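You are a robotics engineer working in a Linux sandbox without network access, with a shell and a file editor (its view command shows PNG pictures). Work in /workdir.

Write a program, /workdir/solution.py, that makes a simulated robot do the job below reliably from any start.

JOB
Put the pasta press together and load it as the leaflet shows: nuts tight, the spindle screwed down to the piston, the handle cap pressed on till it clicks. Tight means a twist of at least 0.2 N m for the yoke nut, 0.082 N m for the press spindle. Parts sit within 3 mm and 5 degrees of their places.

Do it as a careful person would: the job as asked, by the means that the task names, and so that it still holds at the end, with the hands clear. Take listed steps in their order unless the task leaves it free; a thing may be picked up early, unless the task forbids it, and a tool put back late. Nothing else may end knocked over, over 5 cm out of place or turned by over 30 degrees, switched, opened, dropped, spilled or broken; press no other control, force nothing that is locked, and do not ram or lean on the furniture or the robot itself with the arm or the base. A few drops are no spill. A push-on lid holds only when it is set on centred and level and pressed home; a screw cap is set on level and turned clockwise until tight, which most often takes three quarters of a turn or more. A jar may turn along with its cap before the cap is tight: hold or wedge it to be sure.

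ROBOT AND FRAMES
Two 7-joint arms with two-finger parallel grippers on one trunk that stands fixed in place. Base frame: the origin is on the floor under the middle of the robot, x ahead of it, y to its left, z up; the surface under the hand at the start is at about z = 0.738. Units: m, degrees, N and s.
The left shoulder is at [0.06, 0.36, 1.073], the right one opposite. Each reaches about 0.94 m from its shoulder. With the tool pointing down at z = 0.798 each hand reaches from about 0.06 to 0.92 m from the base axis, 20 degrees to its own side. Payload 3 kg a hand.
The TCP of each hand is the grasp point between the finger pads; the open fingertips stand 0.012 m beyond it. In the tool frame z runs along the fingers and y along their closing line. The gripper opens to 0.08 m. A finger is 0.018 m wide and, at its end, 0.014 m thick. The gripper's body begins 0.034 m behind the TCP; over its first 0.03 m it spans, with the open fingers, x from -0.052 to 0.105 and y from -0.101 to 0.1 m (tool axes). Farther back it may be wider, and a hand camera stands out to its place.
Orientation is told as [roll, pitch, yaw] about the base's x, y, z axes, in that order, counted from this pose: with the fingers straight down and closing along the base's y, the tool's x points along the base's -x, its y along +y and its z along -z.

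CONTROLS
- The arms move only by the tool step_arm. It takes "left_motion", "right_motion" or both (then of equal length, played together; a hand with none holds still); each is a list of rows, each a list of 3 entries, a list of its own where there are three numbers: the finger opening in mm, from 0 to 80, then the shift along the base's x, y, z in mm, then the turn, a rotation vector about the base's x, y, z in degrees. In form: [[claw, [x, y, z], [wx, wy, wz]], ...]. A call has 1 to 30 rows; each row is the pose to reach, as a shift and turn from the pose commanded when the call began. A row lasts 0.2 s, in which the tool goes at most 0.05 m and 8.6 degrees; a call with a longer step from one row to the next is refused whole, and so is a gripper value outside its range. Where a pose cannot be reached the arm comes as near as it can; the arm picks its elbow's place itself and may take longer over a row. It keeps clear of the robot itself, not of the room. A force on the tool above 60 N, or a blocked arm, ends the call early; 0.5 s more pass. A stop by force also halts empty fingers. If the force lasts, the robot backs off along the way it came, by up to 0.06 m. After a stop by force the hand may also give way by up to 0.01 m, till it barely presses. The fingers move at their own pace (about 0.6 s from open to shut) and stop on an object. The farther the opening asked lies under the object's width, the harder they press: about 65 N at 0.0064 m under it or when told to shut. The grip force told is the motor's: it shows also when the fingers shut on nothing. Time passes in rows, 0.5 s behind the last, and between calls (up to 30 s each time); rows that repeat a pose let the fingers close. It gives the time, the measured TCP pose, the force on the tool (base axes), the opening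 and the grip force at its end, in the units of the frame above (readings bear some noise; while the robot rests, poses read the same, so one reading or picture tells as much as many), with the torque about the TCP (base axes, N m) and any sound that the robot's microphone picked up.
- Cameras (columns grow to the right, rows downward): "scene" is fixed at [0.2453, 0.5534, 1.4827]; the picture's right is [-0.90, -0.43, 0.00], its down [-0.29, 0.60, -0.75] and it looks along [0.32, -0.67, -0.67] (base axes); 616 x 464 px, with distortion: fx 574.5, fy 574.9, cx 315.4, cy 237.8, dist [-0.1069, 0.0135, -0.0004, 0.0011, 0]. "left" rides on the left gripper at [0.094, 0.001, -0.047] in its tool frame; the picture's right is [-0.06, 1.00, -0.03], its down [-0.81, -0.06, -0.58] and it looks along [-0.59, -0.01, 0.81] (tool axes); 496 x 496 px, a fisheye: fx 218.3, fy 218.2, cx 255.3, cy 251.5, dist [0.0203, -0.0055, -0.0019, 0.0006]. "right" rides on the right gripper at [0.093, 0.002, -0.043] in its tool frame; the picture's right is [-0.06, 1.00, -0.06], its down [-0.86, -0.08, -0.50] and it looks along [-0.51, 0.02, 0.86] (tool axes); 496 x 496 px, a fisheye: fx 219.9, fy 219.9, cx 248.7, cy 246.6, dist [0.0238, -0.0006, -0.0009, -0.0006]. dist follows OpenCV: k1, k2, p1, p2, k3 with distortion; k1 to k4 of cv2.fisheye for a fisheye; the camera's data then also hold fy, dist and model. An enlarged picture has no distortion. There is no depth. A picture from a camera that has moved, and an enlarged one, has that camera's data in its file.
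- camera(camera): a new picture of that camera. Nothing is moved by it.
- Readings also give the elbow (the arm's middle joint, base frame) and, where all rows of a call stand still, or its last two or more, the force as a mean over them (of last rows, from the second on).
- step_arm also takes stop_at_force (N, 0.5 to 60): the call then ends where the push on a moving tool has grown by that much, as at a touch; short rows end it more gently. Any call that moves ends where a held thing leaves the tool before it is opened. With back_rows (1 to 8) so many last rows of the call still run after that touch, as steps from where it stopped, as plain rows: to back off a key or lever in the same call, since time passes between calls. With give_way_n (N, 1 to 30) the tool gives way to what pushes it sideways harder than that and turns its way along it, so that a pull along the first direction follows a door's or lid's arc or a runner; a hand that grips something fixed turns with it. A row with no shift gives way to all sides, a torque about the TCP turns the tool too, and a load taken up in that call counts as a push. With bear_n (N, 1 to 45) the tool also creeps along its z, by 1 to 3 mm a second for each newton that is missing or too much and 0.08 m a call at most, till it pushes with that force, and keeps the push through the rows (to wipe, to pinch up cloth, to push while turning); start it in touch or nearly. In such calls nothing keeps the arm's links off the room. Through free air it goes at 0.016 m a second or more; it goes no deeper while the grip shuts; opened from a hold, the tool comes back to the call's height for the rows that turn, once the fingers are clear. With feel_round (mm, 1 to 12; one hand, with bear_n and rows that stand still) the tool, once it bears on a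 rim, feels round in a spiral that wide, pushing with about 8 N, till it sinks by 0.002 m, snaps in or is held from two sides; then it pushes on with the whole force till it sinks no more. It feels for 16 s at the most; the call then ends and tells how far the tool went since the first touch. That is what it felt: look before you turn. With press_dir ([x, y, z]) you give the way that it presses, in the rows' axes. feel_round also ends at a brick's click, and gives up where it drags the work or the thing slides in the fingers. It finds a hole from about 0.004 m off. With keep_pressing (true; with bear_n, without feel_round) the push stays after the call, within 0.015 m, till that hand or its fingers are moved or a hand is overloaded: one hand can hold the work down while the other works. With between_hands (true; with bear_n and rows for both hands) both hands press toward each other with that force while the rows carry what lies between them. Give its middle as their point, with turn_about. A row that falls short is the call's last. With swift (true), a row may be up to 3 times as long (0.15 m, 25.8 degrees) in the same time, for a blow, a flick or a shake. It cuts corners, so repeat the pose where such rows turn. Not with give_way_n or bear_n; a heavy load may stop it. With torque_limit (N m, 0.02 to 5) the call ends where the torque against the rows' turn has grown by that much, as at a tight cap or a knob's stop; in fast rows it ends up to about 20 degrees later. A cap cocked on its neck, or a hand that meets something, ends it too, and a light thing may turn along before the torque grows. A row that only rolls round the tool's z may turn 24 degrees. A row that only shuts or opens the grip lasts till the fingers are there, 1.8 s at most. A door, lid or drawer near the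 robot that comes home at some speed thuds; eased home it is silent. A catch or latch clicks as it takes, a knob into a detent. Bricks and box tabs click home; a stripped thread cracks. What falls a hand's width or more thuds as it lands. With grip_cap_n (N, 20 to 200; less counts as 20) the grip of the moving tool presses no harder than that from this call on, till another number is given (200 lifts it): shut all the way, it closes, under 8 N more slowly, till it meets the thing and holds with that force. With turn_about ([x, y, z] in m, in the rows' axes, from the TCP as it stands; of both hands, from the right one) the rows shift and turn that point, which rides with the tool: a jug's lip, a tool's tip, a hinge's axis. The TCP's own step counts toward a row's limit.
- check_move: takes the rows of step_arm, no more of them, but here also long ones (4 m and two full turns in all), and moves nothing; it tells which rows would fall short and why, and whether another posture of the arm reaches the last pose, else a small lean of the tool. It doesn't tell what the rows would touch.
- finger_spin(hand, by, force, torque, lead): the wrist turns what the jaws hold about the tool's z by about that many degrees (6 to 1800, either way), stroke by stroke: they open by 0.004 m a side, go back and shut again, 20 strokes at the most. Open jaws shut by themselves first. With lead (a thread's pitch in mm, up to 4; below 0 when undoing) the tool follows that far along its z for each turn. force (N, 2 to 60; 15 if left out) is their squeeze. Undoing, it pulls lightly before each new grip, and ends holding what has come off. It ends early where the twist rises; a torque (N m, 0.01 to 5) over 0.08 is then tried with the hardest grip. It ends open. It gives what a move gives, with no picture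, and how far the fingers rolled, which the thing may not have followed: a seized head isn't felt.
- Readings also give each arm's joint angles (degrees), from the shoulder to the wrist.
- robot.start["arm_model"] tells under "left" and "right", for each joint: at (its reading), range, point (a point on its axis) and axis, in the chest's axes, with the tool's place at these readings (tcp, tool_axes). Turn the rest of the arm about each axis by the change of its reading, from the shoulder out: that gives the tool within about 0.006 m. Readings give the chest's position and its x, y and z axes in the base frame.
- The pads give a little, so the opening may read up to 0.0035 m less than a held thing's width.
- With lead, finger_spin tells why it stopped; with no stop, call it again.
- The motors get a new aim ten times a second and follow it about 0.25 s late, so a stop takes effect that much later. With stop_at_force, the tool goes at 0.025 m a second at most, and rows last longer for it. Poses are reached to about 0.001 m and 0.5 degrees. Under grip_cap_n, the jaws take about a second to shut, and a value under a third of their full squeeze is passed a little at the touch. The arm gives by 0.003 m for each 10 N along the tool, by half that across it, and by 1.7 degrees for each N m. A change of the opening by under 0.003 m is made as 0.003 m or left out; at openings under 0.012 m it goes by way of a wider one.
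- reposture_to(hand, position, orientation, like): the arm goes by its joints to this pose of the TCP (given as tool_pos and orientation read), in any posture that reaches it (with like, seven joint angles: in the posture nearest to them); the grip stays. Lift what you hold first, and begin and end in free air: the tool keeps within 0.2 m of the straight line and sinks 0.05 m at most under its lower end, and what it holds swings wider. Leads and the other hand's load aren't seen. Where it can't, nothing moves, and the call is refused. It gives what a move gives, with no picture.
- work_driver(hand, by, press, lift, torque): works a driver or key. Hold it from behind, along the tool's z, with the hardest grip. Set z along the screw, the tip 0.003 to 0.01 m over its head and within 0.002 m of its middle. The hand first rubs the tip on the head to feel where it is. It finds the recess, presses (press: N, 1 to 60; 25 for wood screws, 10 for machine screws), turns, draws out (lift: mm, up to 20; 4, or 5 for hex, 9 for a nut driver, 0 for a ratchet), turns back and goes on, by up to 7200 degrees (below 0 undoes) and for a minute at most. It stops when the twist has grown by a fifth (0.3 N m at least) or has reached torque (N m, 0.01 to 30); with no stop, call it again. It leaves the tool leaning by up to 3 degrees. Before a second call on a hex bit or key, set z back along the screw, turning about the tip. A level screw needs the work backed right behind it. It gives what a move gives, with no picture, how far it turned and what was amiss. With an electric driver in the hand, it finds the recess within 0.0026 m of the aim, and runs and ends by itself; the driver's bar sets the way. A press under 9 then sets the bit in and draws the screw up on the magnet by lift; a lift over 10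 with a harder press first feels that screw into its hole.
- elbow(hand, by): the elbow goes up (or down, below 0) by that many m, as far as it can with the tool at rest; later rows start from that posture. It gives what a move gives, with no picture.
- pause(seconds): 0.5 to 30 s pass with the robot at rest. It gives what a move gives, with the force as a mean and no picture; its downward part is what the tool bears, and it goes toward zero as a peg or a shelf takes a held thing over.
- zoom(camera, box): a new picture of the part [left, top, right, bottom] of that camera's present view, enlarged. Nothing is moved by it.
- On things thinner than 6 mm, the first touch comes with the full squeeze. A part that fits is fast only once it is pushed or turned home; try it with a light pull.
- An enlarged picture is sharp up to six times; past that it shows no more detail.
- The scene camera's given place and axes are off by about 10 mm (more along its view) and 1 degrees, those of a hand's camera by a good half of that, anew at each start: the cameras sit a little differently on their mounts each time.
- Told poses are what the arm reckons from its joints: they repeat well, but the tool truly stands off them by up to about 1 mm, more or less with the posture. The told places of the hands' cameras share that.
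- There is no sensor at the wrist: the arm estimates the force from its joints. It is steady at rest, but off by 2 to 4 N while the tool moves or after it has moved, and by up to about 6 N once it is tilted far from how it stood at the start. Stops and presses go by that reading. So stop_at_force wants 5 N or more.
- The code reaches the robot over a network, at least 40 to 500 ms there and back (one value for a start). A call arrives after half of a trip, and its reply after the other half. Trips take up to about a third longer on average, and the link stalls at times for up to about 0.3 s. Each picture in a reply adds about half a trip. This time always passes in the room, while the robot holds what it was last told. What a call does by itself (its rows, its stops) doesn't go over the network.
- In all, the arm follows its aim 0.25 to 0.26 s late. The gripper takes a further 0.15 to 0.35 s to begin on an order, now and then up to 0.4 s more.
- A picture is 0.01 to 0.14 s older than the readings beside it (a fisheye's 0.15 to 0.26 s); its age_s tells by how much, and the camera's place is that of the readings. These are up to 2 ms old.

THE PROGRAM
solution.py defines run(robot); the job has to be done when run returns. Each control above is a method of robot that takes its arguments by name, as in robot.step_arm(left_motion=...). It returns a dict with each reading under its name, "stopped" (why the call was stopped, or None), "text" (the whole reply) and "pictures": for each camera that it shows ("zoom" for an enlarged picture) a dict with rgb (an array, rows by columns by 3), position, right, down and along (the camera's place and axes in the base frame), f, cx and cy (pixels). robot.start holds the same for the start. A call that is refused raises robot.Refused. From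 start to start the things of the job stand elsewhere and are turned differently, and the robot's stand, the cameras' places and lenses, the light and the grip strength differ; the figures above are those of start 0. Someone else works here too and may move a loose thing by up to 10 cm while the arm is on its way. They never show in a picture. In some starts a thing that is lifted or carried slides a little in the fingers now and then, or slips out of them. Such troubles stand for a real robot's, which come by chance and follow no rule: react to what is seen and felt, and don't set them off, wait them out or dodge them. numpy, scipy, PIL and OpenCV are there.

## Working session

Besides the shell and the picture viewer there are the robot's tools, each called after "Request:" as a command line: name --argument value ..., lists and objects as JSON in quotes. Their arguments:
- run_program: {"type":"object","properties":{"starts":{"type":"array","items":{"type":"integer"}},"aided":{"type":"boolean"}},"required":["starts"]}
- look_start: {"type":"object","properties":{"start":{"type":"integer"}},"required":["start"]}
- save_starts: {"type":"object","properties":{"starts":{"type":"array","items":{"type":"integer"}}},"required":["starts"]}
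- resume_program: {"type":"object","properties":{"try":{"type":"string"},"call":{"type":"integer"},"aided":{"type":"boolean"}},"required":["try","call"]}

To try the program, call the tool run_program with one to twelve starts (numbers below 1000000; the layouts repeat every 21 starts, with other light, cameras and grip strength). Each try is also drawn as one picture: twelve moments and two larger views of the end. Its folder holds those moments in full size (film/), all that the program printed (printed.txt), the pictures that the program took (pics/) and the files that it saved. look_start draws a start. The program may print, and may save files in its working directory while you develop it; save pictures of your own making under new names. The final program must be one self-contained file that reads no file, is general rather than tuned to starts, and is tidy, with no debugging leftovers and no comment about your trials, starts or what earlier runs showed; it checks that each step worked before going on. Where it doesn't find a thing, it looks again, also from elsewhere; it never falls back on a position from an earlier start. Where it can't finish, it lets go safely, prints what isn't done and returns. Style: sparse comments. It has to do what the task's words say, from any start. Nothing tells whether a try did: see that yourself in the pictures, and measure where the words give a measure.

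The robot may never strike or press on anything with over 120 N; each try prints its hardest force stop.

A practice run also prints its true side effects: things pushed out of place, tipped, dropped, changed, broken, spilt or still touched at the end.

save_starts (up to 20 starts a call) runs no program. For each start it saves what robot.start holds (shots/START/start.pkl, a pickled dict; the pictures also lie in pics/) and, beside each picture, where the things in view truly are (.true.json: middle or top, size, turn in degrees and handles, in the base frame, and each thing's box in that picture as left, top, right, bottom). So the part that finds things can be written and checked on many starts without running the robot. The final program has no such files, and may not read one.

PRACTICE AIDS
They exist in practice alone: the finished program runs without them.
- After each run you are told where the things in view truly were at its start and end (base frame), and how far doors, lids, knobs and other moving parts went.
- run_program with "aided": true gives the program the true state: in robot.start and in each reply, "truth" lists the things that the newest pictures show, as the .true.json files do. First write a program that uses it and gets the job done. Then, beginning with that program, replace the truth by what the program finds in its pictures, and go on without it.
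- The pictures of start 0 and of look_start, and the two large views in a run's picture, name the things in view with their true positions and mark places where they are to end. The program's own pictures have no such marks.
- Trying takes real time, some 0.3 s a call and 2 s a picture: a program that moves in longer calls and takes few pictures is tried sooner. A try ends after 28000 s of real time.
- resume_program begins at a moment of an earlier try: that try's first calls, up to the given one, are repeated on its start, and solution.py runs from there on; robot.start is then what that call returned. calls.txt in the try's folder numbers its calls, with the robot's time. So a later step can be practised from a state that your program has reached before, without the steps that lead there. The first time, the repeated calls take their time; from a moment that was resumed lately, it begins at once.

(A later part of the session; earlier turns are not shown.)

```bash
cd /workdir && cat src/g_work.py
```

```text
# ---------------------------------------------------------------- looking, picking and carrying

# For the left hand: place against the stand, yaw and lean.
SURVEY = [(-0.20, 0.27, 0, (0, 0)), (-0.08, 0.44, 10, (0, -15)), (0.0, 0.36, 35, (0, -10)), (-0.02, 0.30, -100, (15, 0)),
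          (0.03, 0.25, -175, (0, 0)), (0.03, 0.06, -170, (0, 0)), (-0.10, 0.10, -90, (25, 0)), (-0.16, 0.10, -90, (-22, 0)),
          (-0.15, 0.05, 0, (0, 25)), (-0.20, 0.12, 0, (0, -15)), (-0.12, 0.10, 70, (0, 0))]
# How a load may have slid (mm) or swung (degrees) between the pads.
SLIPS = [(drop, 0) for drop in (0, 6, 12, 18, -6)] + [(0, angle) for angle in (7, -7, 14, -14, 22, -22)]
TOUCH, SNAG = 7, 18


class Worker:
    """Both arms at the bench: surveys it, and picks up, carries and sets down parts."""

    def __init__(self, robot):
        self.readings = dict(robot.start, sounds='')
        self.arms = tuple(Arm(robot, self.readings, side) for side in ('left', 'right'))
        self.bench = None
        self.surveyed, self.mounted, self.astray, self.touches = [], [], [], []
        self.load = self.hold = self.grip = self.width = None

    def loose(self, kind=None):
        return [p for p in self.bench.parts if p not in self.mounted and kind in (None, p.kind)]

    def others(self, *without):
        """What can hide a thing from the camera."""
        things = self.bench.without(self.load, *without).things
        return [t for t in things if t not in without] + ([self.carried()] if self.load and self.load not in without else [])

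    def park(self, arm):
        rest = REST * (1, arm.sign, 1)
        if np.linalg.norm(arm.pos - rest) > 0.02:
            self.arm = arm
            self.travel(rest, attitude(0))

    def work_with(self, arm):
        for other in self.arms:
            if other is not arm:
                self.park(other)
        self.arm = arm

    def room_along(self, rows, sway=0.0):
        bench = self.bench.without(self.load)
        room = body_room(bench, self.arm, *stacked(rows), max(self.arm.claw, self.arm.read('opening')), sway).min()
        if self.load:
            room = min(room, bench.room(np.array([self.load_rim(row) for row in rows])).min())
        return room

    def hanging(self, axes):
        """How far hand and load reach under the TCP."""
        load = -self.load_rim((np.zeros(3), axes))[:, 2].min() if self.load else 0
        return max(underside(self.arm, axes), 12 * MM, load)

    def way_to(self, pos, axes, start=None):
        """Rows within the arm's reach, at a pace that suits the load and keeping it upright where the wrist can."""
        arm = self.arm
        stride = (45 if not self.load else 15 if self.load.kind == 'dough' else 35) * MM
        for upright in (bool(self.load), False):
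            rows = arm.path((arm.pos if start is None else start, arm.axes), (pos, axes), stride, upright)
            rows = [(within_reach(arm, p, a), a) for p, a in rows]
            if not upright or wrist_angles(arm, *stacked(rows))[1].max() < 70:
                return rows

    def cross(self, pos, axes):
        """Goes up, and across to over a pose at a height where nothing is in the way."""
        arm = self.arm
        height = max(arm.pos[2], pos[2])
        if self.bench:
            floor = self.bench.table + max(self.hanging(a) for _, a in self.way_to(pos, axes))
            height = max(height, floor + (0.02 if apart(arm.pos, pos) < 0.07 else 0.06 if self.load else 0.15))
        sway = min(40, np.linalg.norm(turn_of(axes @ arm.axes.T))) * MM
        while True:
            across = self.way_to(at_height(pos, height), axes, at_height(arm.pos, height))
            if not self.bench or height > floor + 0.38 or self.room_along(across, sway) > 22 * MM:
                break
            height += 0.02
        self.glide(self.way_to(at_height(arm.pos, height), arm.axes))
        steep = min(-a[2, 2] for _, a in across) < 0.88
        for stop in across[8:-3:7] * bool(steep) + across[-1:]:
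            rows = self.way_to(*stop)
            self.glide(rows + rows[-1:])
            if self.bench:
                arm.raise_elbow()

    def travel(self, pos, axes, claw=None):
        try:
            self.cross(pos, axes)
            if claw is not None:
                self.arm.claw = claw
            self.glide(self.way_to(pos, axes))
        except Blocked:
            if self.bench:
                self.bench.snags.append((pos, axes[:, 1]))
            raise

    def follow(self, rows, **options):
        """Runs rows, and tells whether they were stopped; a lightly held load may be told lost when it is not."""
        arm = self.arm
        for _ in range(5):
            stopped = arm.follow(rows, **options)
            if 'left the tool' not in str(stopped):
                return bool(stopped)
            if self.load and not self.holding():
                break
            rows = rows[np.argmin([np.linalg.norm(p - arm.pos) + 0.1 * np.linalg.norm(a - arm.axes) for p, a in rows]):]
        raise Trouble('a part slipped out of the fingers')

    def glide(self, rows):
        """Follows rows that should touch nothing, warily where the room is tight."""
        wary = {'stop_at_force': SNAG} if self.bench and self.room_along(rows) < 9 * MM else {}
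        if self.follow(rows, **wary):
            raise Blocked(f'the {self.arm.side} arm was stopped on its way')

    def feel(self, rows, force=TOUCH):
        """Follows rows until a touch, and tells whether there was one."""
        return self.follow(rows + rows[-1:] * 2, stop_at_force=force, free=False)

    def rise(self, height):
        """Goes straight up, stepping aside from whatever catches."""
        arm, top = self.arm, self.arm.pos[2] + height
        for _ in range(6):
            goal = within_reach(arm, at_height(arm.pos, top), arm.axes)
            if not self.feel(arm.path((arm.pos, arm.axes), (goal, arm.axes), 5 * MM), SNAG):
                return
            force = arm.read('contact_force')
            aside = np.hypot(*force[:2]) < 5 and not self.load
            arm.nudge(0.2 * MM * force + aside * 5 * MM * unit(at_height(arm.pos - self.bench.stand.pos, 0)))
        raise Trouble(f'the {arm.side} hand is caught')

    # Looking

    def look_down(self, pos, axes):
        while self.bench and self.room_along([(within_reach(self.arm, pos, axes), axes)]) < 30 * MM:
            pos = pos + 0.02 * UP
        self.travel(pos, axes)
        if not self.load and self.arm.claw < 80 * MM:
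            self.arm.set_claw(80 * MM)

    def tour(self, arm, centre):
        self.work_with(arm)
        views = []
        for ahead, aside, yaw, lean in SURVEY:
            axes = attitude(arm.sign * yaw, (arm.sign * lean[0], lean[1], 0))
            self.look_down(centre + [ahead, arm.sign * aside, 0.345], axes)
            views.append(arm.overview())
        return views

    def circle(self, centre, middle, radius):
        """Pictures of a ball from all round a place on the table."""
        if not self.load:
            self.work_with(min(self.arms, key=lambda arm: apart(arm.shoulder, centre) - 0.05 * (arm is self.arm)))
        views = []
        for yaw in self.arm.sign * np.array([60, -15, -95, -170]) + heading(centre - self.arm.shoulder):
            axes = attitude(yaw)
            self.look_down(centre + 0.02 * axes[:, 0] + 0.29 * UP, axes)
            views.append(self.arm.zoom(middle, radius))
        return views

    def survey(self):
        centre = spot_stand([arm.lens for arm in self.arms], 0.738)
        views, heights = [], []
        for arm in self.arms:
            own = self.tour(arm, centre)
            arm.mount, height = calibrate(own, centre[2])
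            views += own
            heights.append(height)
        table = np.mean(heights)
        stand = find_stand(views, centre, table)
        if stand.score < 0.2:
            raise Trouble('the stand is nowhere to be seen')
        kinds = [step.kind for step in STEPS]
        for ahead, aside in ((0.08, 0), (0.05, 0.25), (0.05, -0.25), (-0.2, -0.2), (-0.2, 0.2), (None, None)):
            parts = find_parts(kinds, views, around(stand), table, [stand])
            if len(parts) == len(kinds):
                break
            if ahead is None:
                raise Trouble('some parts are nowhere to be seen')
            views += self.circle(stand.pos + (ahead, aside, 0.04), stand.pos + (ahead, aside, 0.07), 0.19)
        board = find_board(views, table, [stand] + [part for part in parts if part.kind in ON_BOARD])
        self.bench, self.surveyed = Bench(table, stand, board, parts), views
        self.bench.map_clutter(relief(views, self.bench.grid, table))
        log('SURVEY', table * 1e3, stand.pos * 1e3, stand.scale * 1e5, stand.score, [(t.kind, round(float(t.score), 2)) for t in parts])  # dev

    def sight(self, part, reach=6):
        """Corrects a part's place by a fresh picture, and tells whether it is there: None if it is hidden."""
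        view, (pos, axes) = self.arm.zoom(part.middle, part.reach + (14 + reach) * MM), self.arm.measured()
        others = self.others(part) + [Thing('finger', MM, pos + k * axes[:, 1] * self.arm.read('opening') / 2, axes @ yawed(90 * k))
                                      for k in (1, -1)]
        seen = fit(part, [view], level_ways(part), reach, others)
        log('sight', part.kind, (seen.pos - part.pos)[:2] / MM, wrap(seen.yaw - part.yaw), seen.score, part.share_shown(view, others))  # dev
        if min(thing.share_shown(view, others) for thing in (part, seen)) < 0.3:
            return None
        if seen.score < min(0.55 + 0.05 * apart(seen.pos, part.pos) / MM, 0.85) * LOOKS[part.kind].fit:
            return False
        part.pos, part.axes = seen.pos, seen.axes
        return True

    def take_stock(self, views, grid):
        """Notes where the views show the loose parts now, and looks closely at what may be a missing one."""
        loose = [part for part in self.loose() if part is not self.load and (part in self.astray or part.upright)]
        found = find_parts([part.kind for part in loose], views, grid, self.bench.table, [self.bench.stand] + self.mounted)
        pairs = [(apart(part.pos, seen.pos), part, seen) for part in loose for seen in found if seen.kind == part.kind]
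        matched = {}
        for distance, part, seen in sorted(pairs, key=lambda pair: 0.02 if pair[1] in self.astray else pair[0]):
            if part not in matched and seen not in matched.values() and (distance < 0.004 or seen.score > 0.7):
                log('stock', part.kind, (seen.pos - part.pos) / MM, seen.score)  # dev
                matched[part] = seen
                part.pos, part.axes = seen.pos, seen.axes
        for part in list(self.astray):
            sights = new_sights(part, views, self.surveyed, grid, self.bench.without(self.load, *self.astray))
            if any(self.examine(part, thing, spot) for thing, spot in [(part, part.pos)] * (part in matched) + sights):
                self.astray.remove(part)

    def examine(self, part, thing, spot):
        """Looks at a thing on a spot from all round; if it is the part, notes how it rests."""
        views = self.circle(spot, thing.middle, thing.reach + 25 * MM)
        seen = resting_pose(thing, spot, views, self.bench.without(part, *self.astray))
        log('FOUND', part.kind, seen.slant, seen.middle * 1e3, seen.yaw, thing.score, seen.score)  # dev
        if seen.score < (0.45 if seen.lying else 0.55):
            return False
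        part.pos, part.axes = seen.pos, seen.axes
        return True

    def search(self):
        """Looks for the parts that are not where they were: close by, then all over the bench."""
        for part in list(self.astray):
            centre = at_height(part.middle, self.bench.table)
            views = self.circle(centre, centre + 0.03 * UP, 0.19)
            self.take_stock(views, Grid(centre - 0.22, centre + 0.22, 1.5 * MM))
            for arm in self.arms:
                if part in self.astray and not self.load:
                    views += self.tour(arm, self.bench.stand.pos)
                    self.take_stock(views, around(self.bench.stand))
        if self.astray:
            raise Lost(f'the {self.astray[0].kind} is nowhere to be seen')

    def confirm(self, part):
        if not self.examine(part, part, at_height(part.middle, self.bench.table)):
            self.miss(part)

    def miss(self, part):
        self.astray.append(part)
        raise Trouble(f'the {part.kind} is not where it was')

    # Holding

    def carried(self, pose=None):
        pos, axes = pose or self.arm.measured()
        axes = axes @ self.grip.axes.T
        return self.load.moved(pos - axes @ self.grip.point, axes)

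    def load_rim(self, pose):
        """Points round the load, which sags when it is held off its middle."""
        rim = self.carried(pose).rim
        return rim - UP * np.linalg.norm(rim - pose[0], axis=1, keepdims=True) * 0.2 * bool(self.hold.site)

    def note_grip(self, seen):
        """Notes how the load truly sits in the hand; hold stays as it was planned."""
        pos, axes = self.arm.measured()
        self.grip = copy.copy(self.hold)
        self.grip.point, self.grip.axes = (pos - seen.pos) @ seen.axes, seen.axes.T @ axes

    def rows_through(self, part_axes, *legs):
        """Rows that take the load's foot through places, each with its stride in mm."""
        rows = [(self.arm.pos, self.arm.axes)]
        for foot, stride in legs:
            rows += self.arm.path(rows[-1], self.grip.pose(foot, part_axes), stride * MM)
        return rows[1:]

    def take_hold(self, part, way):
        hold, arm = way.hold, way.hold.arm
        log('PICK', part.kind, way.cost, arm.side, hold.tilt, hold.site, part.pos * 1e3)  # dev
        self.work_with(arm)
        part.axes = way.taken
        pos, axes = hold.pose(part.pos, part.axes)
        above = UP * (part.rim[:, 2].max() - pos[2] + 35 * MM)
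        roomy = body_room(self.bench, arm, (pos + above)[None], axes[None], 80 * MM).min() > 9 * MM
        self.travel(pos + above, axes, 80 * MM if roomy else hold.opening)
        if self.sight(part, 6 if part.upright else 3) is False and part.upright:
            self.miss(part)
        pos, axes = hold.pose(part.pos, part.axes)
        arm.claw = hold.opening
        arm.move(within_reach(arm, pos + above, axes), axes, rest=3)
        touched = self.feel(arm.path((arm.pos, arm.axes), (pos, axes), 5 * MM), 10)
        doubt = 0 if part.upright else 3 * MM
        if not touched or arm.pos[2] < pos[2] + 2 * MM + doubt:
            arm.grasp(hold.width, soft=part.kind == 'dough')
        log('opening', arm.read('opening') / MM, hold.width / MM)  # dev
        self.width = arm.read('opening')
        if not (hold.width - 5 * MM if part.upright or part.slant else 6 * MM) < self.width < hold.width + 2.5 * MM + doubt:
            arm.set_claw(hold.opening, rows=3)
            self.bench.snags.append((pos, axes[:, 1]))
            self.miss(part)
        self.load, self.hold, self.touches = part, hold, [doubt]
        pos, axes = arm.measured()
        self.note_grip(part.moved(part.pos + axes[:, 1] * ((pos - part.pos) @ axes[:, 1])))

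    def pick_up(self, part, way):
        self.take_hold(part, way)
        arm, out = self.arm, way_out(self.bench.without(part), part)
        if out is not None and out.any():
            self.rise(3 * MM)
            self.glide(arm.path((arm.pos, arm.axes), (arm.pos + out, arm.axes), 5 * MM))
        self.rise(50 * MM)
        if part.kind == 'dough':
            self.inspect_load()

    def holding(self):
        arm = self.arm
        return abs(arm.read('opening') - self.width) < 6 * MM and (arm.read('grip_force') > 1 or arm.squeeze() > 0.45)

    def inspect_load(self):
        """Measures how the load sits in the fingers."""
        self.arm.come_to_rest()
        if not self.holding():
            raise Trouble('a part slipped out of the fingers')
        pos, axes = self.arm.measured()
        guess = self.carried()
        shape, side = guess.shape, axes[:, 1]
        spots = [(x, 0, 12) for x in (-55, 0, 55)] if shape.long else [(0, 0, z) for z in {10, max(10, shape.height - 20)}]
        ways = [shift(UP, 1.5), swing(side, 0.6 * max(shape.height, shape.radius) + 20, 1.5)]
        if guess.kind == 'dough':
            views, enough = [self.arm.zoom(guess.middle, guess.reach + 10 * MM)], 0.85
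        else:
            views, enough = [self.arm.zoom(guess.world(spot), (shape.breadth + 18) * guess.scale) for spot in spots], 0.55
            ways += [shift(unit(np.cross(side, UP)), 3), shift(side, 1)]
        fits = []
        for drop, angle in SLIPS:
            spin = turn(side * angle)
            slipped = guess.moved(pos + spin @ (guess.pos - pos) - drop * MM * UP, spin @ guess.axes)
            fits.append(fit(slipped, views, ways, 4, self.others(self.load), pos))
        seen = max(fits, key=lambda thing: thing.score + 0.03 * (thing is fits[0]))
        log('in hand', guess.kind, (seen.pos - guess.pos) @ axes / MM, (turn_of(seen.axes @ guess.axes.T) @ axes)[1], seen.score, fits.index(seen))  # dev
        if seen.score > enough * LOOKS[guess.kind].fit:
            self.note_grip(seen)

    def hand_over(self):
        """Passes an upturned load to the other hand, which takes it by its top."""
        giver, part = self.arm, self.load
        taker = next(arm for arm in self.arms if arm is not giver)
        hold = Hold(taker, part.kind, part.scale)
        place, axes = np.array([0.46, 0, self.bench.table + 0.3]), attitude(70 * giver.sign, (-90 * giver.sign, 0, 0))
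        self.travel(place, axes)
        self.inspect_load()
        held = self.carried()
        spin = 0 if part.shape.long else heading(held.axes.T @ giver.axes[:, 1])
        pos, axes = max((hold.pose(held.pos, held.axes @ yawed(spin + k)) for k in (0, 180)), key=lambda pose: pose[1][:, 0] @ (-1, 0, 1))
        self.arm, self.load, taker.claw = taker, None, hold.opening
        try:
            self.travel(pos - 60 * MM * axes[:, 2], axes)
            self.feel(taker.path((taker.pos, taker.axes), (pos, axes), 5 * MM), 10)
            taken = abs(taker.set_claw(0, rows=5) - hold.width) < 5 * MM
            free = giver if taken else taker
            free.set_claw(hold.opening, rows=3)
            free.move(free.pos - 0.1 * free.axes[:, 2], stride=15 * MM)
            self.park(free)
        finally:
            self.arm, self.load = giver, part
        if taken:
            self.arm, self.hold = taker, hold
            self.note_grip(held)
            part.axes = np.eye(3)

    def let_go(self):
        there = self.carried()
        part, self.load = self.load, None
        part.pos, part.axes = there.pos, there.axes if there.slant else yawed(there.yaw)
        self.arm.set_claw(self.hold.opening, rows=4)
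        self.rise(max(25 * MM, part.rim[:, 2].max() - self.arm.pos[2] + 30 * MM))

    def has_landed(self, there, axes):
        """Whether the load touched as high as it was picked up or touched before, or else is seen to have slid."""
        excess = (self.arm.measured()[0] - self.hold.pose(there.pos, axes)[0])[2]
        if any(excess < earlier + 4 * MM for earlier in self.touches):
            return True
        self.touches.append(excess)
        self.inspect_load()
        return self.carried().pos[2] < there.pos[2] + 4 * MM

    def set_down(self, there, axes):
        part = self.load
        log('SET DOWN', part.kind, there.pos * 1e3)  # dev
        self.travel(*self.grip.pose(there.pos + 45 * MM * UP, axes))
        if not self.hold.site:
            self.inspect_load()
        overshoot = (0.7 if part.kind == 'dough' else 8) * MM
        self.feel(self.rows_through(axes, (there.pos + 4 * MM * UP, 4), (there.pos - overshoot * UP, 1)))
        log('foot', (self.carried().pos - there.pos) / MM)  # dev
        if not self.has_landed(there, axes):
            self.bench.bare[self.bench.grid.cell(there.rim)] = False
            raise Trouble(f'the {part.kind} could not be set down')
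        self.let_go()
        part.pos[2] = there.pos[2] if part.slant else self.bench.table
        if self.sight(part, reach=9) is False:
            self.miss(part)
```

```bash
cd /workdir && cat src/h_job.py
```

```text
# ---------------------------------------------------------------- the job

# Per screwed part: the thread's pitch in mm, and twists in N m, of which the first that the pads can give is used.
THREADS = {'nut': (1.25, (0.3, 0.25, 0.21)), 'spindle': (6, (0.2, 0.15, 0.1))}
NUDGES = [yawed(angle) @ (radius, 0, 0) for radius, step in ((0, 180), (1.3, 90), (2.6, 45)) for angle in range(0, 360, step)]
FIRM = 48


class Job(Worker):
    """Brings all parts within grasp, then mounts them in the leaflet's order."""

    @property
    def step(self):
        return STEPS[len(self.mounted)]

    def ways(self, part):
        return ways_to_hold(self.arms, part)

    def awkwardness(self, part, bench=None):
        return route((bench or self.bench).without(part), self.ways(part), part).cost

    def outlook(self):
        """Per loose part: its step, and the bench as it will be by then."""
        bench, outlook = self.bench, {}
        for step in STEPS[len(self.mounted):]:
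            alike = [part for part in self.loose(step.kind) if part not in outlook]
            part = min(alike, key=lambda p: self.awkwardness(p, bench)) if len(alike) > 1 else alike[0]
            outlook[part] = step, bench.without(part)
            home, yaws = seated(bench.stand, step, step.home), range(-48, 49, 24) if step.kind == 'handle' else [0]
            bench = bench.without(part, added=[home.moved(home.pos, yawed(yaw) @ home.axes) for yaw in yaws])
        return outlook

    def plan_relay(self, part, use=None):
        """A route that takes a part to a free spot, from which it can be used now or else mounted in its turn."""
        bench = later = self.bench.without(part)
        picks = [Route(0, self.grip, None, None), Route(30, self.hold, None, None)]
        if part is not self.load:
            picks = picks_of(bench, self.ways(part), part)
        if part.lying:
            return plan_righting(bench, self.arms, part, picks)
        if not (use or part.slant):
            step, later = self.outlook()[part]
            use = mounting(later, step)
        return relay(bench, picks[:4], free_spots(bench, part), lambda there: route(later, self.ways(part), there, use, 15).cost)

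    def put_aside(self, part, plan=None):
        """Takes a part to a handier place on the table."""
        way, there = plan or self.plan_relay(part)
        if there is None:
            raise Trouble(f'the {part.kind} cannot be moved')
        if part is not self.load:
            self.pick_up(part, way)
        self.set_down(there, way.put)

    def fetch(self, parts, ways, use):
        """Picks up the handiest of the parts, by way of the table where that gives a better grip."""
        for relays in range(3):
            way, part = min(((route(self.bench.without(p), ways, p, use(p)), p) for p in parts), key=lambda pair: pair[0].cost)
            if way.cost > 30:
                plan, moved = min(((self.plan_relay(p, use(p)), p) for p in parts), key=lambda pair: pair[0][0].cost)
                if plan[0].cost + 12 * (1 + relays) < way.cost:
                    self.put_aside(moved, plan)
                    continue
            if way.cost < np.inf:
                self.pick_up(part, way)
                return way
        raise Trouble(f'the {parts[0].kind} cannot be gripped where it is')

    def stand_up(self, part):
        """Does the next thing that gets a fallen part back on its foot."""
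        if self.awkwardness(part) > AWKWARD + 10:
            lump = part.tipped(at_height(part.middle, part.rim[:, 2].min()), 0, 2)
            if part.lying and part.kind in UPTURNED and self.awkwardness(lump) < np.inf:
                part.pos, part.axes = lump.pos, lump.axes
            elif self.bring_within_grasp(part):
                return
        plan = self.plan_relay(part)
        if part.lying and part.kind not in ONE_WAY_UP:
            part.reverse()
            if (other := self.plan_relay(part))[0].cost < plan[0].cost:
                plan = other
            else:
                part.reverse()
        plain = [hold for hold in self.ways(part) if part.slant == 180 and not hold.tilt and bool(hold.site) == part.shape.long]
        way = route(self.bench.without(part), plain, part)
        log('RIGHTING', part.kind, plan[0].cost, plan[1] and plan[1].slant, way.cost)  # dev
        if way.cost < AWKWARD:
            self.pick_up(part, way)
            self.hand_over()
            self.put_aside(part)
        else:
            self.put_aside(part, plan)
        self.confirm(part)

    def right_the_fallen(self):
        for _ in range(12):
            if not (fallen := [part for part in self.loose() if not part.upright]):
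                return
            self.stand_up(min(fallen, key=self.awkwardness))
        raise Trouble(f'the {fallen[0].kind} cannot be stood up')

    # Raking parts out from behind the stand

    def push(self, part, push):
        arm = self.arm
        stroke = plan_stroke(self.bench.without(part, self.load), self.hold, part, push)
        shaft, gap = stroke.axes[:, 2], 5 * MM * unit(stroke.way)
        log('PUSH', part.kind, push, stroke.cost, heading(stroke.way), np.degrees(np.arccos(min(1, shaft[2]))))  # dev
        self.travel(*self.grip.pose(stroke.start - gap + 0.09 * shaft, stroke.axes))
        self.inspect_load()
        if np.linalg.norm(turn_of(self.grip.axes.T @ self.hold.axes)) > 6:
            raise Trouble('the pillar has turned in the fingers')
        if self.sight(part) is False:
            return self.confirm(part)
        start = first_touch(part, push, shaft, self.bench.table)
        blocked = self.feel(self.rows_through(stroke.axes, (start - gap + 0.08 * shaft, 5), (start - gap, 5)))
        if not blocked:
            self.sight(part, reach=3)
            start = first_touch(part, push, shaft, self.bench.table)
            self.feel(self.rows_through(stroke.axes, (start - gap, 2), (start + stroke.way, 3)))
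            there = pushed(part, push, np.clip((self.carried().pos - start) @ stroke.way / push.length ** 2, 0, 1))
            part.pos, part.axes = there.pos, there.axes
            arm.move(arm.pos - gap)
        seen = self.sight(part, reach=12)
        self.glide(self.way_to(arm.pos + 0.09 * shaft, arm.axes))
        if not (seen or self.sight(part, reach=12)):
            self.confirm(part)

    def rakes(self, pillar):
        """What it costs to get the pillar into each hold that serves for raking."""
        ways = holds(self.arms, pillar.kind, pillar.scale, (0, 18, -18))
        if self.load:
            return {hold: REGRIP * (hold is not self.hold) for hold in ways}
        return {hold: min(route(self.bench.without(pillar), [hold], pillar).cost, REGRIP) / 2 for hold in ways}

    def rake_out(self, part, pillar, plan):
        for _ in range(20):
            hold, push = plan[0]
            if self.load and hold is not self.hold:
                self.put_aside(pillar)
            if not self.load:
                self.fetch([pillar], [hold], lambda _: lambda other: (0 if other.arm is hold.arm else np.inf, None))
            bench = self.bench.without(part, pillar)
            if plan_stroke(bench, hold, part, push).cost < np.inf:
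                self.push(part, push)
            if self.awkwardness(part, bench) < AWKWARD - 2:
                break
            plan = plan[1:]
            if not plan or not raking_works(bench, self.arms, part, plan):
                plan = plan_raking(bench, self.arms, part, self.rakes(pillar), 600)
                log('REPLAN', plan and [(h.arm.side[0], h.tilt, *p[:2]) for h, p in plan])  # dev
            if not plan:
                break
        self.put_aside(pillar)

    def free_a_rake(self, part, bench):
        """Takes the last mounted part off again if that leads to a rake for the part, and tells whether it did."""
        rake = max((k for k, p in enumerate(self.mounted) if p.kind in ON_BOARD), default=0)
        if not rake or not plan_raking(bench.without(*self.mounted[rake:]), self.arms, part, self.rakes(self.mounted[rake]), 400):
            return False
        self.dismount()
        return True

    def bring_within_grasp(self, part):
        """Does the next thing that helps to get at a part, and tells whether there was any."""
        if self.awkwardness(part) < AWKWARD:
            self.put_aside(part)
            return True
        movable = []
        while more := [p for p in self.loose() if p not in movable and p is not part
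                       and self.awkwardness(p, self.bench.without(*movable)) < AWKWARD]:
            movable += more
        bench, plan = self.bench.without(part), []
        pillar = min((p for p in movable if p.kind in ON_BOARD and p.upright), default=None,
                     key=lambda p: (p.kind != 'pillar', self.awkwardness(p)))
        if not can_grip(bench.without(*movable), self.arms, part):
            if pillar is None:
                return self.free_a_rake(part, bench.without(*movable))
            bench = bench.without(pillar)
            plan = (plan_raking(bench, self.arms, part, self.rakes(pillar), 60)
                    or plan_raking(bench.without(*movable), self.arms, part, self.rakes(pillar), 1200))
            log('RAKE', part.kind, plan and [(h.arm.side[0], h.tilt, *p[:2]) for h, p in plan])  # dev
            if not plan:
                return False
        in_the_way = hindrances(bench, self.arms, part, plan, movable)
        for other in in_the_way:
            self.bring_within_grasp(other)
        if plan:
            self.rake_out(part, pillar, plan)
        return bool(plan or in_the_way)

    def prepare(self):
        """Moves the parts that no hand could grip once their turn has come."""
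        for _ in range(16):
            stuck = [part for part, (_, later) in self.outlook().items() if self.awkwardness(part, later) > AWKWARD]
            log('STUCK', [p.kind for p in stuck])  # dev
            if not any(self.bring_within_grasp(part) for part in sorted(stuck, key=self.awkwardness)):
                return

    # Mounting

    def line_up(self, step):
        """The stand, shifted as the camera sees the piece that the load goes on to."""
        stand = self.bench.stand
        guide = next((part for part in self.mounted if part.kind == step.guide), Thing(step.guide, stand.scale, stand.pos, stand.axes))
        spots = [stand.world([x, 0, step.entry - 4]) for x in ((-ROD_X, ROD_X) if step.kind == 'yoke' else (step.x,))]
        views = [self.arm.zoom(spot, {'stand': 90, 'barrel': 40, 'yoke': 45}.get(step.guide, 24) * MM) for spot in spots]
        ways = [shift(*way) for way in zip(np.eye(3), (1.2, 1.2, 0.5))] + [swing(UP, 60, 0.3)] * (step.kind == 'yoke')
        seen = fit(guide, views, ways, 3, self.others(guide))
        seen = stand.moved(stand.pos + seen.pos - guide.pos, seen.axes @ guide.axes.T @ stand.axes) if seen.score > 0.2 else stand
        log('guide', (seen.pos - stand.pos) @ stand.axes / MM, seen.yaw - stand.yaw, fit(guide, views, ways, 3, self.others(guide)).score)  # dev
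        return seen.moved(at_height(seen.pos, stand.pos[2]))

    def height_of_load(self):
        return self.bench.stand.local(self.carried().pos)[2]

    def bring_over(self, step, axes):
        """Carries the load low as far as the stand, and then up over its place."""
        arm, stand = self.arm, self.bench.stand
        pos, axes = self.grip.pose(stand.world([step.x, 0, hover(step)]), axes)
        beside = at_height(stand.pos, arm.pos[2]) + 0.2 * unit(at_height(arm.pos - stand.pos, 0))
        if apart(arm.pos, stand.pos) > 0.19:
            self.cross(beside, yawed(heading(beside - arm.shoulder) - heading(pos - arm.shoulder)) @ axes)
        self.travel(pos, axes)

    def insert(self, step, axes):
        """Lowers the load into or onto its place, feeling round if it does not go."""
        self.bring_over(step, axes)
        for nudge in NUDGES:
            self.inspect_load()
            if np.linalg.norm(turn_of(self.grip.axes.T @ self.hold.axes)) > 8:
                raise Trouble(f'the {step.kind} has turned in the fingers')
            stand = self.line_up(step)
            over, inside, near, end = (stand.world([step.x + nudge[0], nudge[1], z]) for z in (
                step.entry + 5, max(step.entry - 8, step.down), min(step.down + 5, max(step.entry - 8, step.down)),
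                step.down - (0 if step.slack > 8 else 5)))
            rows = self.rows_through(axes, (over, 5))
            self.glide(rows + rows[-1:] * 2)
            self.readings['sounds'] = ''
            touched = self.feel(self.rows_through(axes, (inside, 1.2), (near, 5 if step.kind == 'pillar' else 2), (end, 1)))
            short = self.height_of_load() - step.down
            if step.kind != 'dough' and step.down + short < step.entry - 1.2 and (short > step.slack or step.kind == 'piston'):
                self.arm.press(short * stand.scale, FIRM if step.kind == 'piston' else SNAG)
            short = self.height_of_load() - step.down
            log('foot', stand.local(self.carried().pos), step.down, touched)  # dev
            if short < step.slack and (short > -3.5 or step.kind == 'spindle'):
                return
            self.lift_off(step)
        raise Trouble(f'the {step.kind} does not go into its place')

    def gauge(self, part, step, height, reach=5):
        """The height at which a picture shows the part on the stand, or None."""
        guess = part.moved(self.bench.stand.world([step.x, 0, height]))
        top = guess.world([0, 0, max(guess.shape.height - 30, guess.shape.height / 2)])
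        view = self.arm.zoom(top, min(guess.reach + 15 * MM, 0.06))
        ways = [shift(UP, 0.4 * reach), shift([1, 0, 0], 0.6), shift([0, 1, 0], 0.6)] + [swing(UP, 80, 1)] * bool(guess.shape.long)
        seen = fit(guess, [view], ways, reach, [self.bench.stand] + self.mounted)
        log('gauge', step.kind, self.bench.stand.local(seen.pos), height, seen.score)  # dev
        return self.bench.stand.local(seen.pos)[2] if seen.score > 0.55 * LOOKS[step.kind].fit else None

    def screw_down(self, step):
        arm, scale = self.arm, self.bench.stand.scale
        pitch, twists = THREADS[step.kind]
        pos, axes = arm.pos, arm.axes
        top = height = self.height_of_load()
        idle = 0
        while idle < 2 * len(twists):
            angle = int(np.clip(360 * (height - step.home) / pitch + 120, 120, 720 if pitch < 4 else 360))
            tight = arm.spin(angle, min(pitch, 4), twists[idle // 2])
            expected = max(step.home, height - pitch * angle / 360)
            seen = self.gauge(self.load, step, expected, reach=7) or expected
            idle += seen > height - 0.3
            height = seen
            if tight and height < step.home + 2.8:
                return
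            if tight:
                self.unscrew(step)
                raise Trouble(f'the {step.kind} is stuck on its thread')
            arm.claw = self.hold.opening
            arm.move(pos - (top - height) * scale * UP, axes, stride=5 * MM, rest=2)
        raise Trouble(f'the {step.kind} does not get tight')

    def unscrew(self, step):
        pitch, twists = THREADS[step.kind]
        for _ in range(4):
            self.arm.spin(-1800, -min(pitch, 4), 2 * twists[0])
            if self.holding():
                break
        self.arm.set_claw(0, rows=3)

    def take_again(self, part, step):
        """Grips a part that sits on the stand."""
        bench = self.bench.without(part)
        way = route(bench, self.ways(part), part, mounting(bench, step))
        if way.cost == np.inf:
            raise Trouble(f'the {part.kind} cannot be gripped where it is')
        self.take_hold(part, way._replace(taken=way.put) if step.kind in SCREWED else way)

    def lift_off(self, step):
        self.rise((hover(step) - self.height_of_load()) * self.bench.stand.scale)

    def dismount(self):
        part = self.mounted.pop()
        self.take_again(part, self.step)
        if part.kind in SCREWED:
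            self.unscrew(self.step)
        self.lift_off(self.step)
        self.inspect_load()
        self.put_aside(part)

    def press_home(self, part, step):
        """Presses on a part's top with the shut fingers."""
        way = route(self.bench.without(part), self.ways(part), seated(self.bench.stand, step, step.home))
        if way.cost == np.inf:
            raise Trouble(f'the {step.kind} cannot be pressed home')
        self.work_with(way.hold.arm)
        arm, axes = self.arm, way.taken @ way.hold.axes
        pos = self.bench.stand.world([step.x, 0, step.home + 0.5 + part.shape.height]) - 12 * MM * axes[:, 2]
        self.travel(pos + 32 * MM * UP, axes)
        arm.set_claw(0, rows=4)
        self.feel(arm.path((arm.pos, arm.axes), (pos, axes), 1.5 * MM))
        arm.press(arm.measured()[0][2] - pos[2] + 3 * MM * (step.kind == 'cap'), FIRM + 4, till_click=step.kind == 'cap')
        self.rise(30 * MM)
        arm.set_claw(80 * MM, rows=3)

    def has_entered(self, part, step):
        """Whether a part is so far in its place that it need not be lifted again."""
        x, y, height = self.bench.stand.local(part.pos)
        limit = step.entry - 2 if step.kind in SCREWED + ('piston', 'cap') else step.home + 3
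        return np.hypot(x - step.x, y) < 3.5 and step.home - 3 < height < limit and not part.slant

    def mount(self):
        step, parts = self.step, self.loose(self.step.kind)
        part = next((part for part in parts if self.has_entered(part, step)), None)
        if not part:
            if min(map(self.awkwardness, parts)) > 2 * AWKWARD:
                self.prepare()
            self.right_the_fallen()
            if self.step is not step:
                return
            way = self.fetch(parts, self.ways(parts[0]), lambda part: mounting(self.bench.without(part), step))
            part = self.load
            self.insert(step, way.put)
            if step.kind == 'cap':
                self.arm.press(4 * MM, FIRM, till_click=True)
        elif step.kind in SCREWED:
            self.take_again(part, step)
        if step.kind in SCREWED:
            self.screw_down(step)
        if self.load:
            self.let_go()
            self.check(part, step)
        for presses_left in (2, 1, 0):
            proud = self.bench.stand.local(part.pos)[2] - step.home
            if abs(proud) < (2 if step.kind == 'piston' and presses_left else 3) and (step.kind != 'cap' or self.arm.clicked()):
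                break
            if step.kind not in ('piston', 'cap') or not presses_left:
                raise Trouble(f'the {step.kind} is not home')
            self.press_home(part, step)
            self.check(part, step)
        part.pos = seated(self.bench.stand, step, step.home).pos
        if step.kind == 'spindle':
            view = self.arm.zoom(part.world([0, 0, 104]), 26 * MM)
            square = square_of(fit(part, [view], SLIDE + [shift(UP, 0.5)], 3), [view])
            part.axes = yawed(self.bench.stand.yaw + wrap(square.yaw - self.bench.stand.yaw, 90))
            log('square ends', wrap(square.yaw - self.bench.stand.yaw, 90), square.score)  # dev
        self.mounted.append(part)
        self.readings['sounds'] = ''

    def barrel_filled(self):
        """Whether the barrel's mouth is about as light as its wall; it is dark when empty."""
        barrel = next(part for part in self.mounted if part.kind == 'barrel')
        view = self.arm.zoom(barrel.world([0, 0, 85]), 45 * MM)
        eye = barrel.local(view.pos)
        top, wall = np.vstack([ring(radius, 80)[:, :3] for radius in (4, 9, 14)]), ring(25.4, 80)[:, :3]
        in_mouth = np.linalg.norm((top + (eye - top) * 20 / (eye[2] - 80))[:, :2], axis=1)
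        shown = top[in_mouth < max(18, in_mouth.min() + 2)], wall[wall @ unit(at_height(eye, 0)) > 15]
        mouth, outside = (np.median(view.sample(view.rgb, view.project(barrel.world(p))[None])[0, :, 1]) + 8 for p in shown)
        log('mouth', mouth, outside, len(shown[0]), eye)  # dev
        return mouth > 0.4 * outside

    def check(self, part, step):
        """Notes the height at which the part sits now that it is let go."""
        stand, height = self.bench.stand, None
        if step.kind == 'dough':
            self.rise(20 * MM)
            height = self.gauge(part, step, step.down) or (self.barrel_filled() and step.home)
        else:
            for _ in range(3):
                if height := self.gauge(part, step, step.home) or self.gauge(part, step, stand.local(part.pos)[2]):
                    break
                self.rise(25 * MM)
        if not height:
            self.miss(part)
        part.pos = stand.world([step.x, 0, height])

    # Seeing it through

    def search_place(self, part, step):
        """Looks whether a part that went astray has landed on its place."""
        bench = self.bench.without(*self.astray)
        poses = [part.moved(bench.stand.world([step.x, 0, z])) for z in np.arange(step.home, step.entry + 5, 7)]
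        views = self.circle(poses[-1].pos - 0.1 * UP, (poses[0].middle + poses[-1].middle) / 2,
                            part.reach + (poses[-1].pos - poses[0].pos)[2] / 2 + 15 * MM)
        fits = [fit(pose, views, level_ways(pose) + [shift(UP)], 4, bench.things) for pose in poses]
        seen = rated(max(fits, key=score_of), views, bench, 1)
        log('ON PLACE?', part.kind, bench.stand.local(seen.pos), seen.score)  # dev
        if part.kind == 'dough' and (seen.score < 0.6 or bench.stand.local(seen.pos)[2] < step.down - 15):
            seen = poses[0]
            seen.score = self.barrel_filled()
        if seen.score > 0.6:
            part.pos, part.axes = seen.pos, seen.axes
            self.astray.remove(part)

    def unload(self):
        """Gets the hand empty and in free air."""
        self.arm.trust_readings()
        self.arm.untwist()
        if self.load and not self.holding():
            lost = self.carried()
            self.load.pos, self.load.axes = lost.pos, yawed(lost.yaw)
            self.astray.append(self.load)
            self.load = None
        if self.load and self.has_entered(self.carried(), self.step):
            self.let_go()
        if self.load:
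            self.put_aside(self.load)
        self.rise(60 * MM)

    def recover(self):
        """Frees the hand, finds what went astray and stands up what has fallen."""
        self.unload()
        if not self.bench:
            return
        for part in list(self.astray):
            if part.kind == self.step.kind and apart(part.pos, self.bench.stand.world([self.step.x, 0, 0])) < 25 * MM:
                self.search_place(part, self.step)
        self.search()
        self.right_the_fallen()

    def persist(self, action):
        """Does a thing, recovering from troubles unless the same one keeps coming."""
        troubles = Counter()
        while True:
            try:
                if troubles:
                    self.recover()
                return action()
            except Exception as trouble:
                log('TROUBLE', _tb.format_exc().strip().split('\n')[-1] if isinstance(trouble, Trouble) else 'BUG: ' + repr(_tb.format_exc()))  # dev
                self.bench and checkpoint(self, f'trouble{self.arm.robot.n}')  # dev
                troubles[str(trouble)] += 1
                if troubles[str(trouble)] > (1 if isinstance(trouble, Lost) else 7):
                    raise

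    def carry_out(self):
        if not self.bench:  # dev
          self.persist(self.survey)
          checkpoint(self, 'survey')  # dev
        self.persist(self.prepare)
        for _ in range(2 * len(STEPS)):
            checkpoint(self, f'{len(self.mounted)}')  # dev
            self.persist(self.mount)
            if len(self.mounted) == len(STEPS):
                return
        raise Trouble('a part stays out of reach')

    def withdraw(self):
        """Lets go of any load where it is supported, and takes both hands clear."""
        if self.load:
                self.unload()
        if self.load:
            self.feel(self.way_to(at_height(self.arm.pos, self.bench.table), self.arm.axes))
            self.let_go()
        for arm in sorted(self.arms, key=lambda arm: arm is not self.arm):
            self.park(arm)


def run(robot):
    robot = Spy(robot)  # dev
    job = Job(robot)
    job = resumed(job, robot)  # dev
    try:
        job.carry_out()
        print('The pasta press is put together and loaded.')
    except Exception as trouble:
        print(f'Not done: {", ".join(step.kind for step in STEPS[len(job.mounted):])}; {trouble}.')
    try:
        final_look(job)  # dev
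        job.withdraw()
    except Exception as trouble:
        print(f'The hands are not clear; {trouble}.')
```

```bash
cd /workdir && cat tmp/ev; cat tmp/lg; N=90 W=170 tmp/ev 050_start96 400 900
```

```text
#!/bin/bash
EV=1 /workdir/tmp/lg "$@"
#!/usr/bin/env python
"""lg RUN from to : log lines between call numbers (or regexes); N=max lines, W=width"""
import sys,glob,re,os
r=sys.argv[1]; d=f'/workdir/runs/{r}' if os.path.isdir(f'/workdir/runs/{r}') else glob.glob(f'/workdir/runs/{r}*')[0]
a,b=(sys.argv[2:]+['0','99999'][len(sys.argv)-2:])[:2]
on=False; n=0; out=[]
for l in open(d+'/log.txt'):
    m=re.match(r'  #(\d+)',l); n=int(m[1]) if m else n
    if not on and (n>=int(a) if a.isdigit() else re.search(a,l)): on=True
    elif on and (n>int(b) if b.isdigit() else re.search(b,l)): break
    if on and not l.rstrip().endswith(' zoom') and not re.match(r"\s*TEXT \[('stops so far[^']*')?\]",l):
        l=re.sub(r"\{'position'.*?\} ->",'->',l); l=re.sub(r",? ?'stops so far': '[^']*'",'',l).replace('{}','')
        l=re.sub(r"\{'stop_at_force': ([\d.]+)\}",r'S\1',l); l=re.sub(' +',' ',l).replace('[ ','[').replace("{'stopped': 'TOUCH'}",'TOUCH')
        if not os.environ.get('SW'): l=re.sub(r' sw \S+','',l); l=re.sub(r' Mz \S+','',l)
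        out.append(l.rstrip()[:int(os.environ.get('W',200))])
if os.environ.get('EV'):
    out=[l[:110] for l in out if not re.match(r' #|\s*TEXT|CHECKP| fallen',l) and not (l.startswith('stock') and max(abs(float(x)) for x in l.split('[')[1].split(']')[0].split())<4)]
    print('|'.join(out).replace('|PICK','\nPICK').replace('|PUSH','\n PUSH').replace('Push(site=','').replace('angle=','').replace('length=','').replace('<run_path>.Trouble: ','')[:int(os.environ.get('C',3500))])
else: print('\n'.join(out[:int(os.environ.get('N',40))]))
 poses [(0, 1.06), (90, 0.32), (90, 0.26), (90, 0.25)] leaning 0 1.25 [-0.08 -0.04 89.91] 0.18|FOUND piston 0 [625.95 367.39 755.42] 0.0 0.95 1.06
PICK piston 8.54 left 0 0 [625.95 367.39 737.62]|sight piston [-0.7 0.44] 0.0 0.46 1.0|opening 37.4 38.4|in hand piston [0.23 -0.31 0.21] -0.04 0.56 0|guide [-0.05 -0.05 0.02] 0.0 0.71|foot [-0.06 -0.2 159.73] 160.5 True|gauge piston [0.07 -0.06 160.52] 160 0.48
PICK pillar 23.83 left -30 0 [871.56 8.22 748.39]|sight pillar [-1.04 0.13] 0.0 0.5 1.0|opening 16.6 16.86|in hand pillar [0.09 -0.21 -0.08] 0.05 0.58 0|guide [-0.04 0.48 -0.04] 0.0 0.26|foot [-60.07 -0.47 91.61] 92 False|gauge pillar [-60.35 0.39 79.94] 80 0.51
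PICK pillar 26.05 left 35 0 [887.32 68.49 748.39]|sight pillar [-0.98 0.44] 0.0 0.49 1.0|opening 15.5 16.86|in hand pillar [0.76 -0.46 0.88] 0.26 0.58 0|guide [0. 0. 0.] 0.0 0.0|foot [61.14 0.59 91.49] 92 False|gauge pillar [60.14 -0.07 79.97] 80 0.52
PICK yoke 5.94 left 0 0 [596.23 2.9 737.62]|sight yoke [-0.89 1.25] -0.08 0.55 1.0|opening 33.7 33.72|in hand yoke [-0.33 -0.23 0.15] 0.53 0.55 0|guide [0. 0. 0.] 0.0 0.2|foot [0.43 0.25 212.55] 212 True|gauge yoke [0.12 -0.18 211.88] 212 0.53
PICK nut 5.42 left 0 0 [596.44 233.93 737.62]|sight nut [-1.45 0.3 ] 0.0 0.56 1.0|opening 26.6 28.1|in hand nut [0.66 -0.22 0.16] -0.12 0.52 0|guide [0. 0. 0.] 0.0 0.18|foot [-60.41 0.53 237.73] 238 True|gauge nut [-59.95 0.09 234.78] 235.23 0.5|gauge nut [-59.95 0.11 232.04] 232.28 0.49|gauge nut [-59.93 0.08 230.44] 230.5 0.53|gauge nut [-60. -0.1 229.7] 230.5 0.52|gauge nut [-59.92 0.02 229.95] 230.5 0.55|gauge nut [-59.89 0.12 230.26] 230.5 0.58
PICK nut 6.21 left 0 0 [478.79 326.6 737.62]|sight nut [-1.34 1.12] 0.0 0.6 1.0|opening 27.4 28.1|in hand nut [0.27 -0.32 0.06] -0.09 0.58 0|guide [0. 0. 0.] 0.0 0.18|foot [60.6 0.12 242.97] 238 True|in hand nut [0.2 -0.06 -0.01] -0.03 0.58 0|guide [0. 0. 0.] 0.0 0.17|foot [60.64 -0.18 243.3 ] 238 True|in hand nut [0.1 0.35 -0.07] 0.04 0.58 0|guide [0.13 0.13 -0.03] 0.0 0.21|foot [61.77 0.2 237.71] 238 True|gauge nut [60.08 0.13 234.52] 235.21 0.48|gauge nut [60.05 0.13 232.25] 232.02 0.5|gauge nut [60.08 -0.06 230.14] 230.5 0.53|gauge nut [60.03 -0.1 229.81] 230.5 0.48|gauge nut [60.08 0.06 229.83] 230.5 0.5|gauge nut [60.1 0.15 229.86] 230.5 0.53
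PICK spindle 19.17 right -25 0 [879.18 -44.92 748.39]|sight spindle [-0.48 -0.18] 0.0 0.29 1.0|opening 25.9 26.22|SET DOWN spindle [560. 179.46 737.62]|TROUBLE a part slipped out of the fingers| poses [(84.5, 0.27), (84.5, 0.26), (84.5, 0.25), (84.5, 0.23)] leaning 84.5 0.38 [-84.2 0.06 5.8 ] 74.38|FOUND spindle 84.5 [706.16 150.23 823.66] -64.51 0.26 0.27| poses [(0, 0.45), (84.5, 0.28), (84.5, 0.15), (84.5, 0.15)] leaning 0 0.41 [1.64 1.08 88.03] 74.94|FOUND spindle 0 [749.73 138.31 870.14] -79.0 0.54 0.45| poses [(0, 0.34), (84.5, 0.32), (84.5, 0.19), (84.5, 0.18)] leaning 0 0.42 [0.26 3.56 86.43] 74.66|FOUND spindle 0 [718.21 262.41 870.14] 13.49 0.44 0.34| poses [(84.5, 0.23), (84.5, 0.18), (0, 0.18), (84.5, 0.14)] leaning 84.5 0.44 [-88.81 -0. -1.19] -4.26|FOUND spindle 84.5 [879.43 116.73 748.74] 8.41 0.33 0.23| poses [(84.5, 0.22), (84.5, 0.12), (0, 0.12), (84.5, 0.08)] leaning 84.5 0.35 [-89.56 0.01 0.44] 0.69|FOUND spindle 84.5 [854.96 -123.77 750.97] -77.58 0.54 0.35
```

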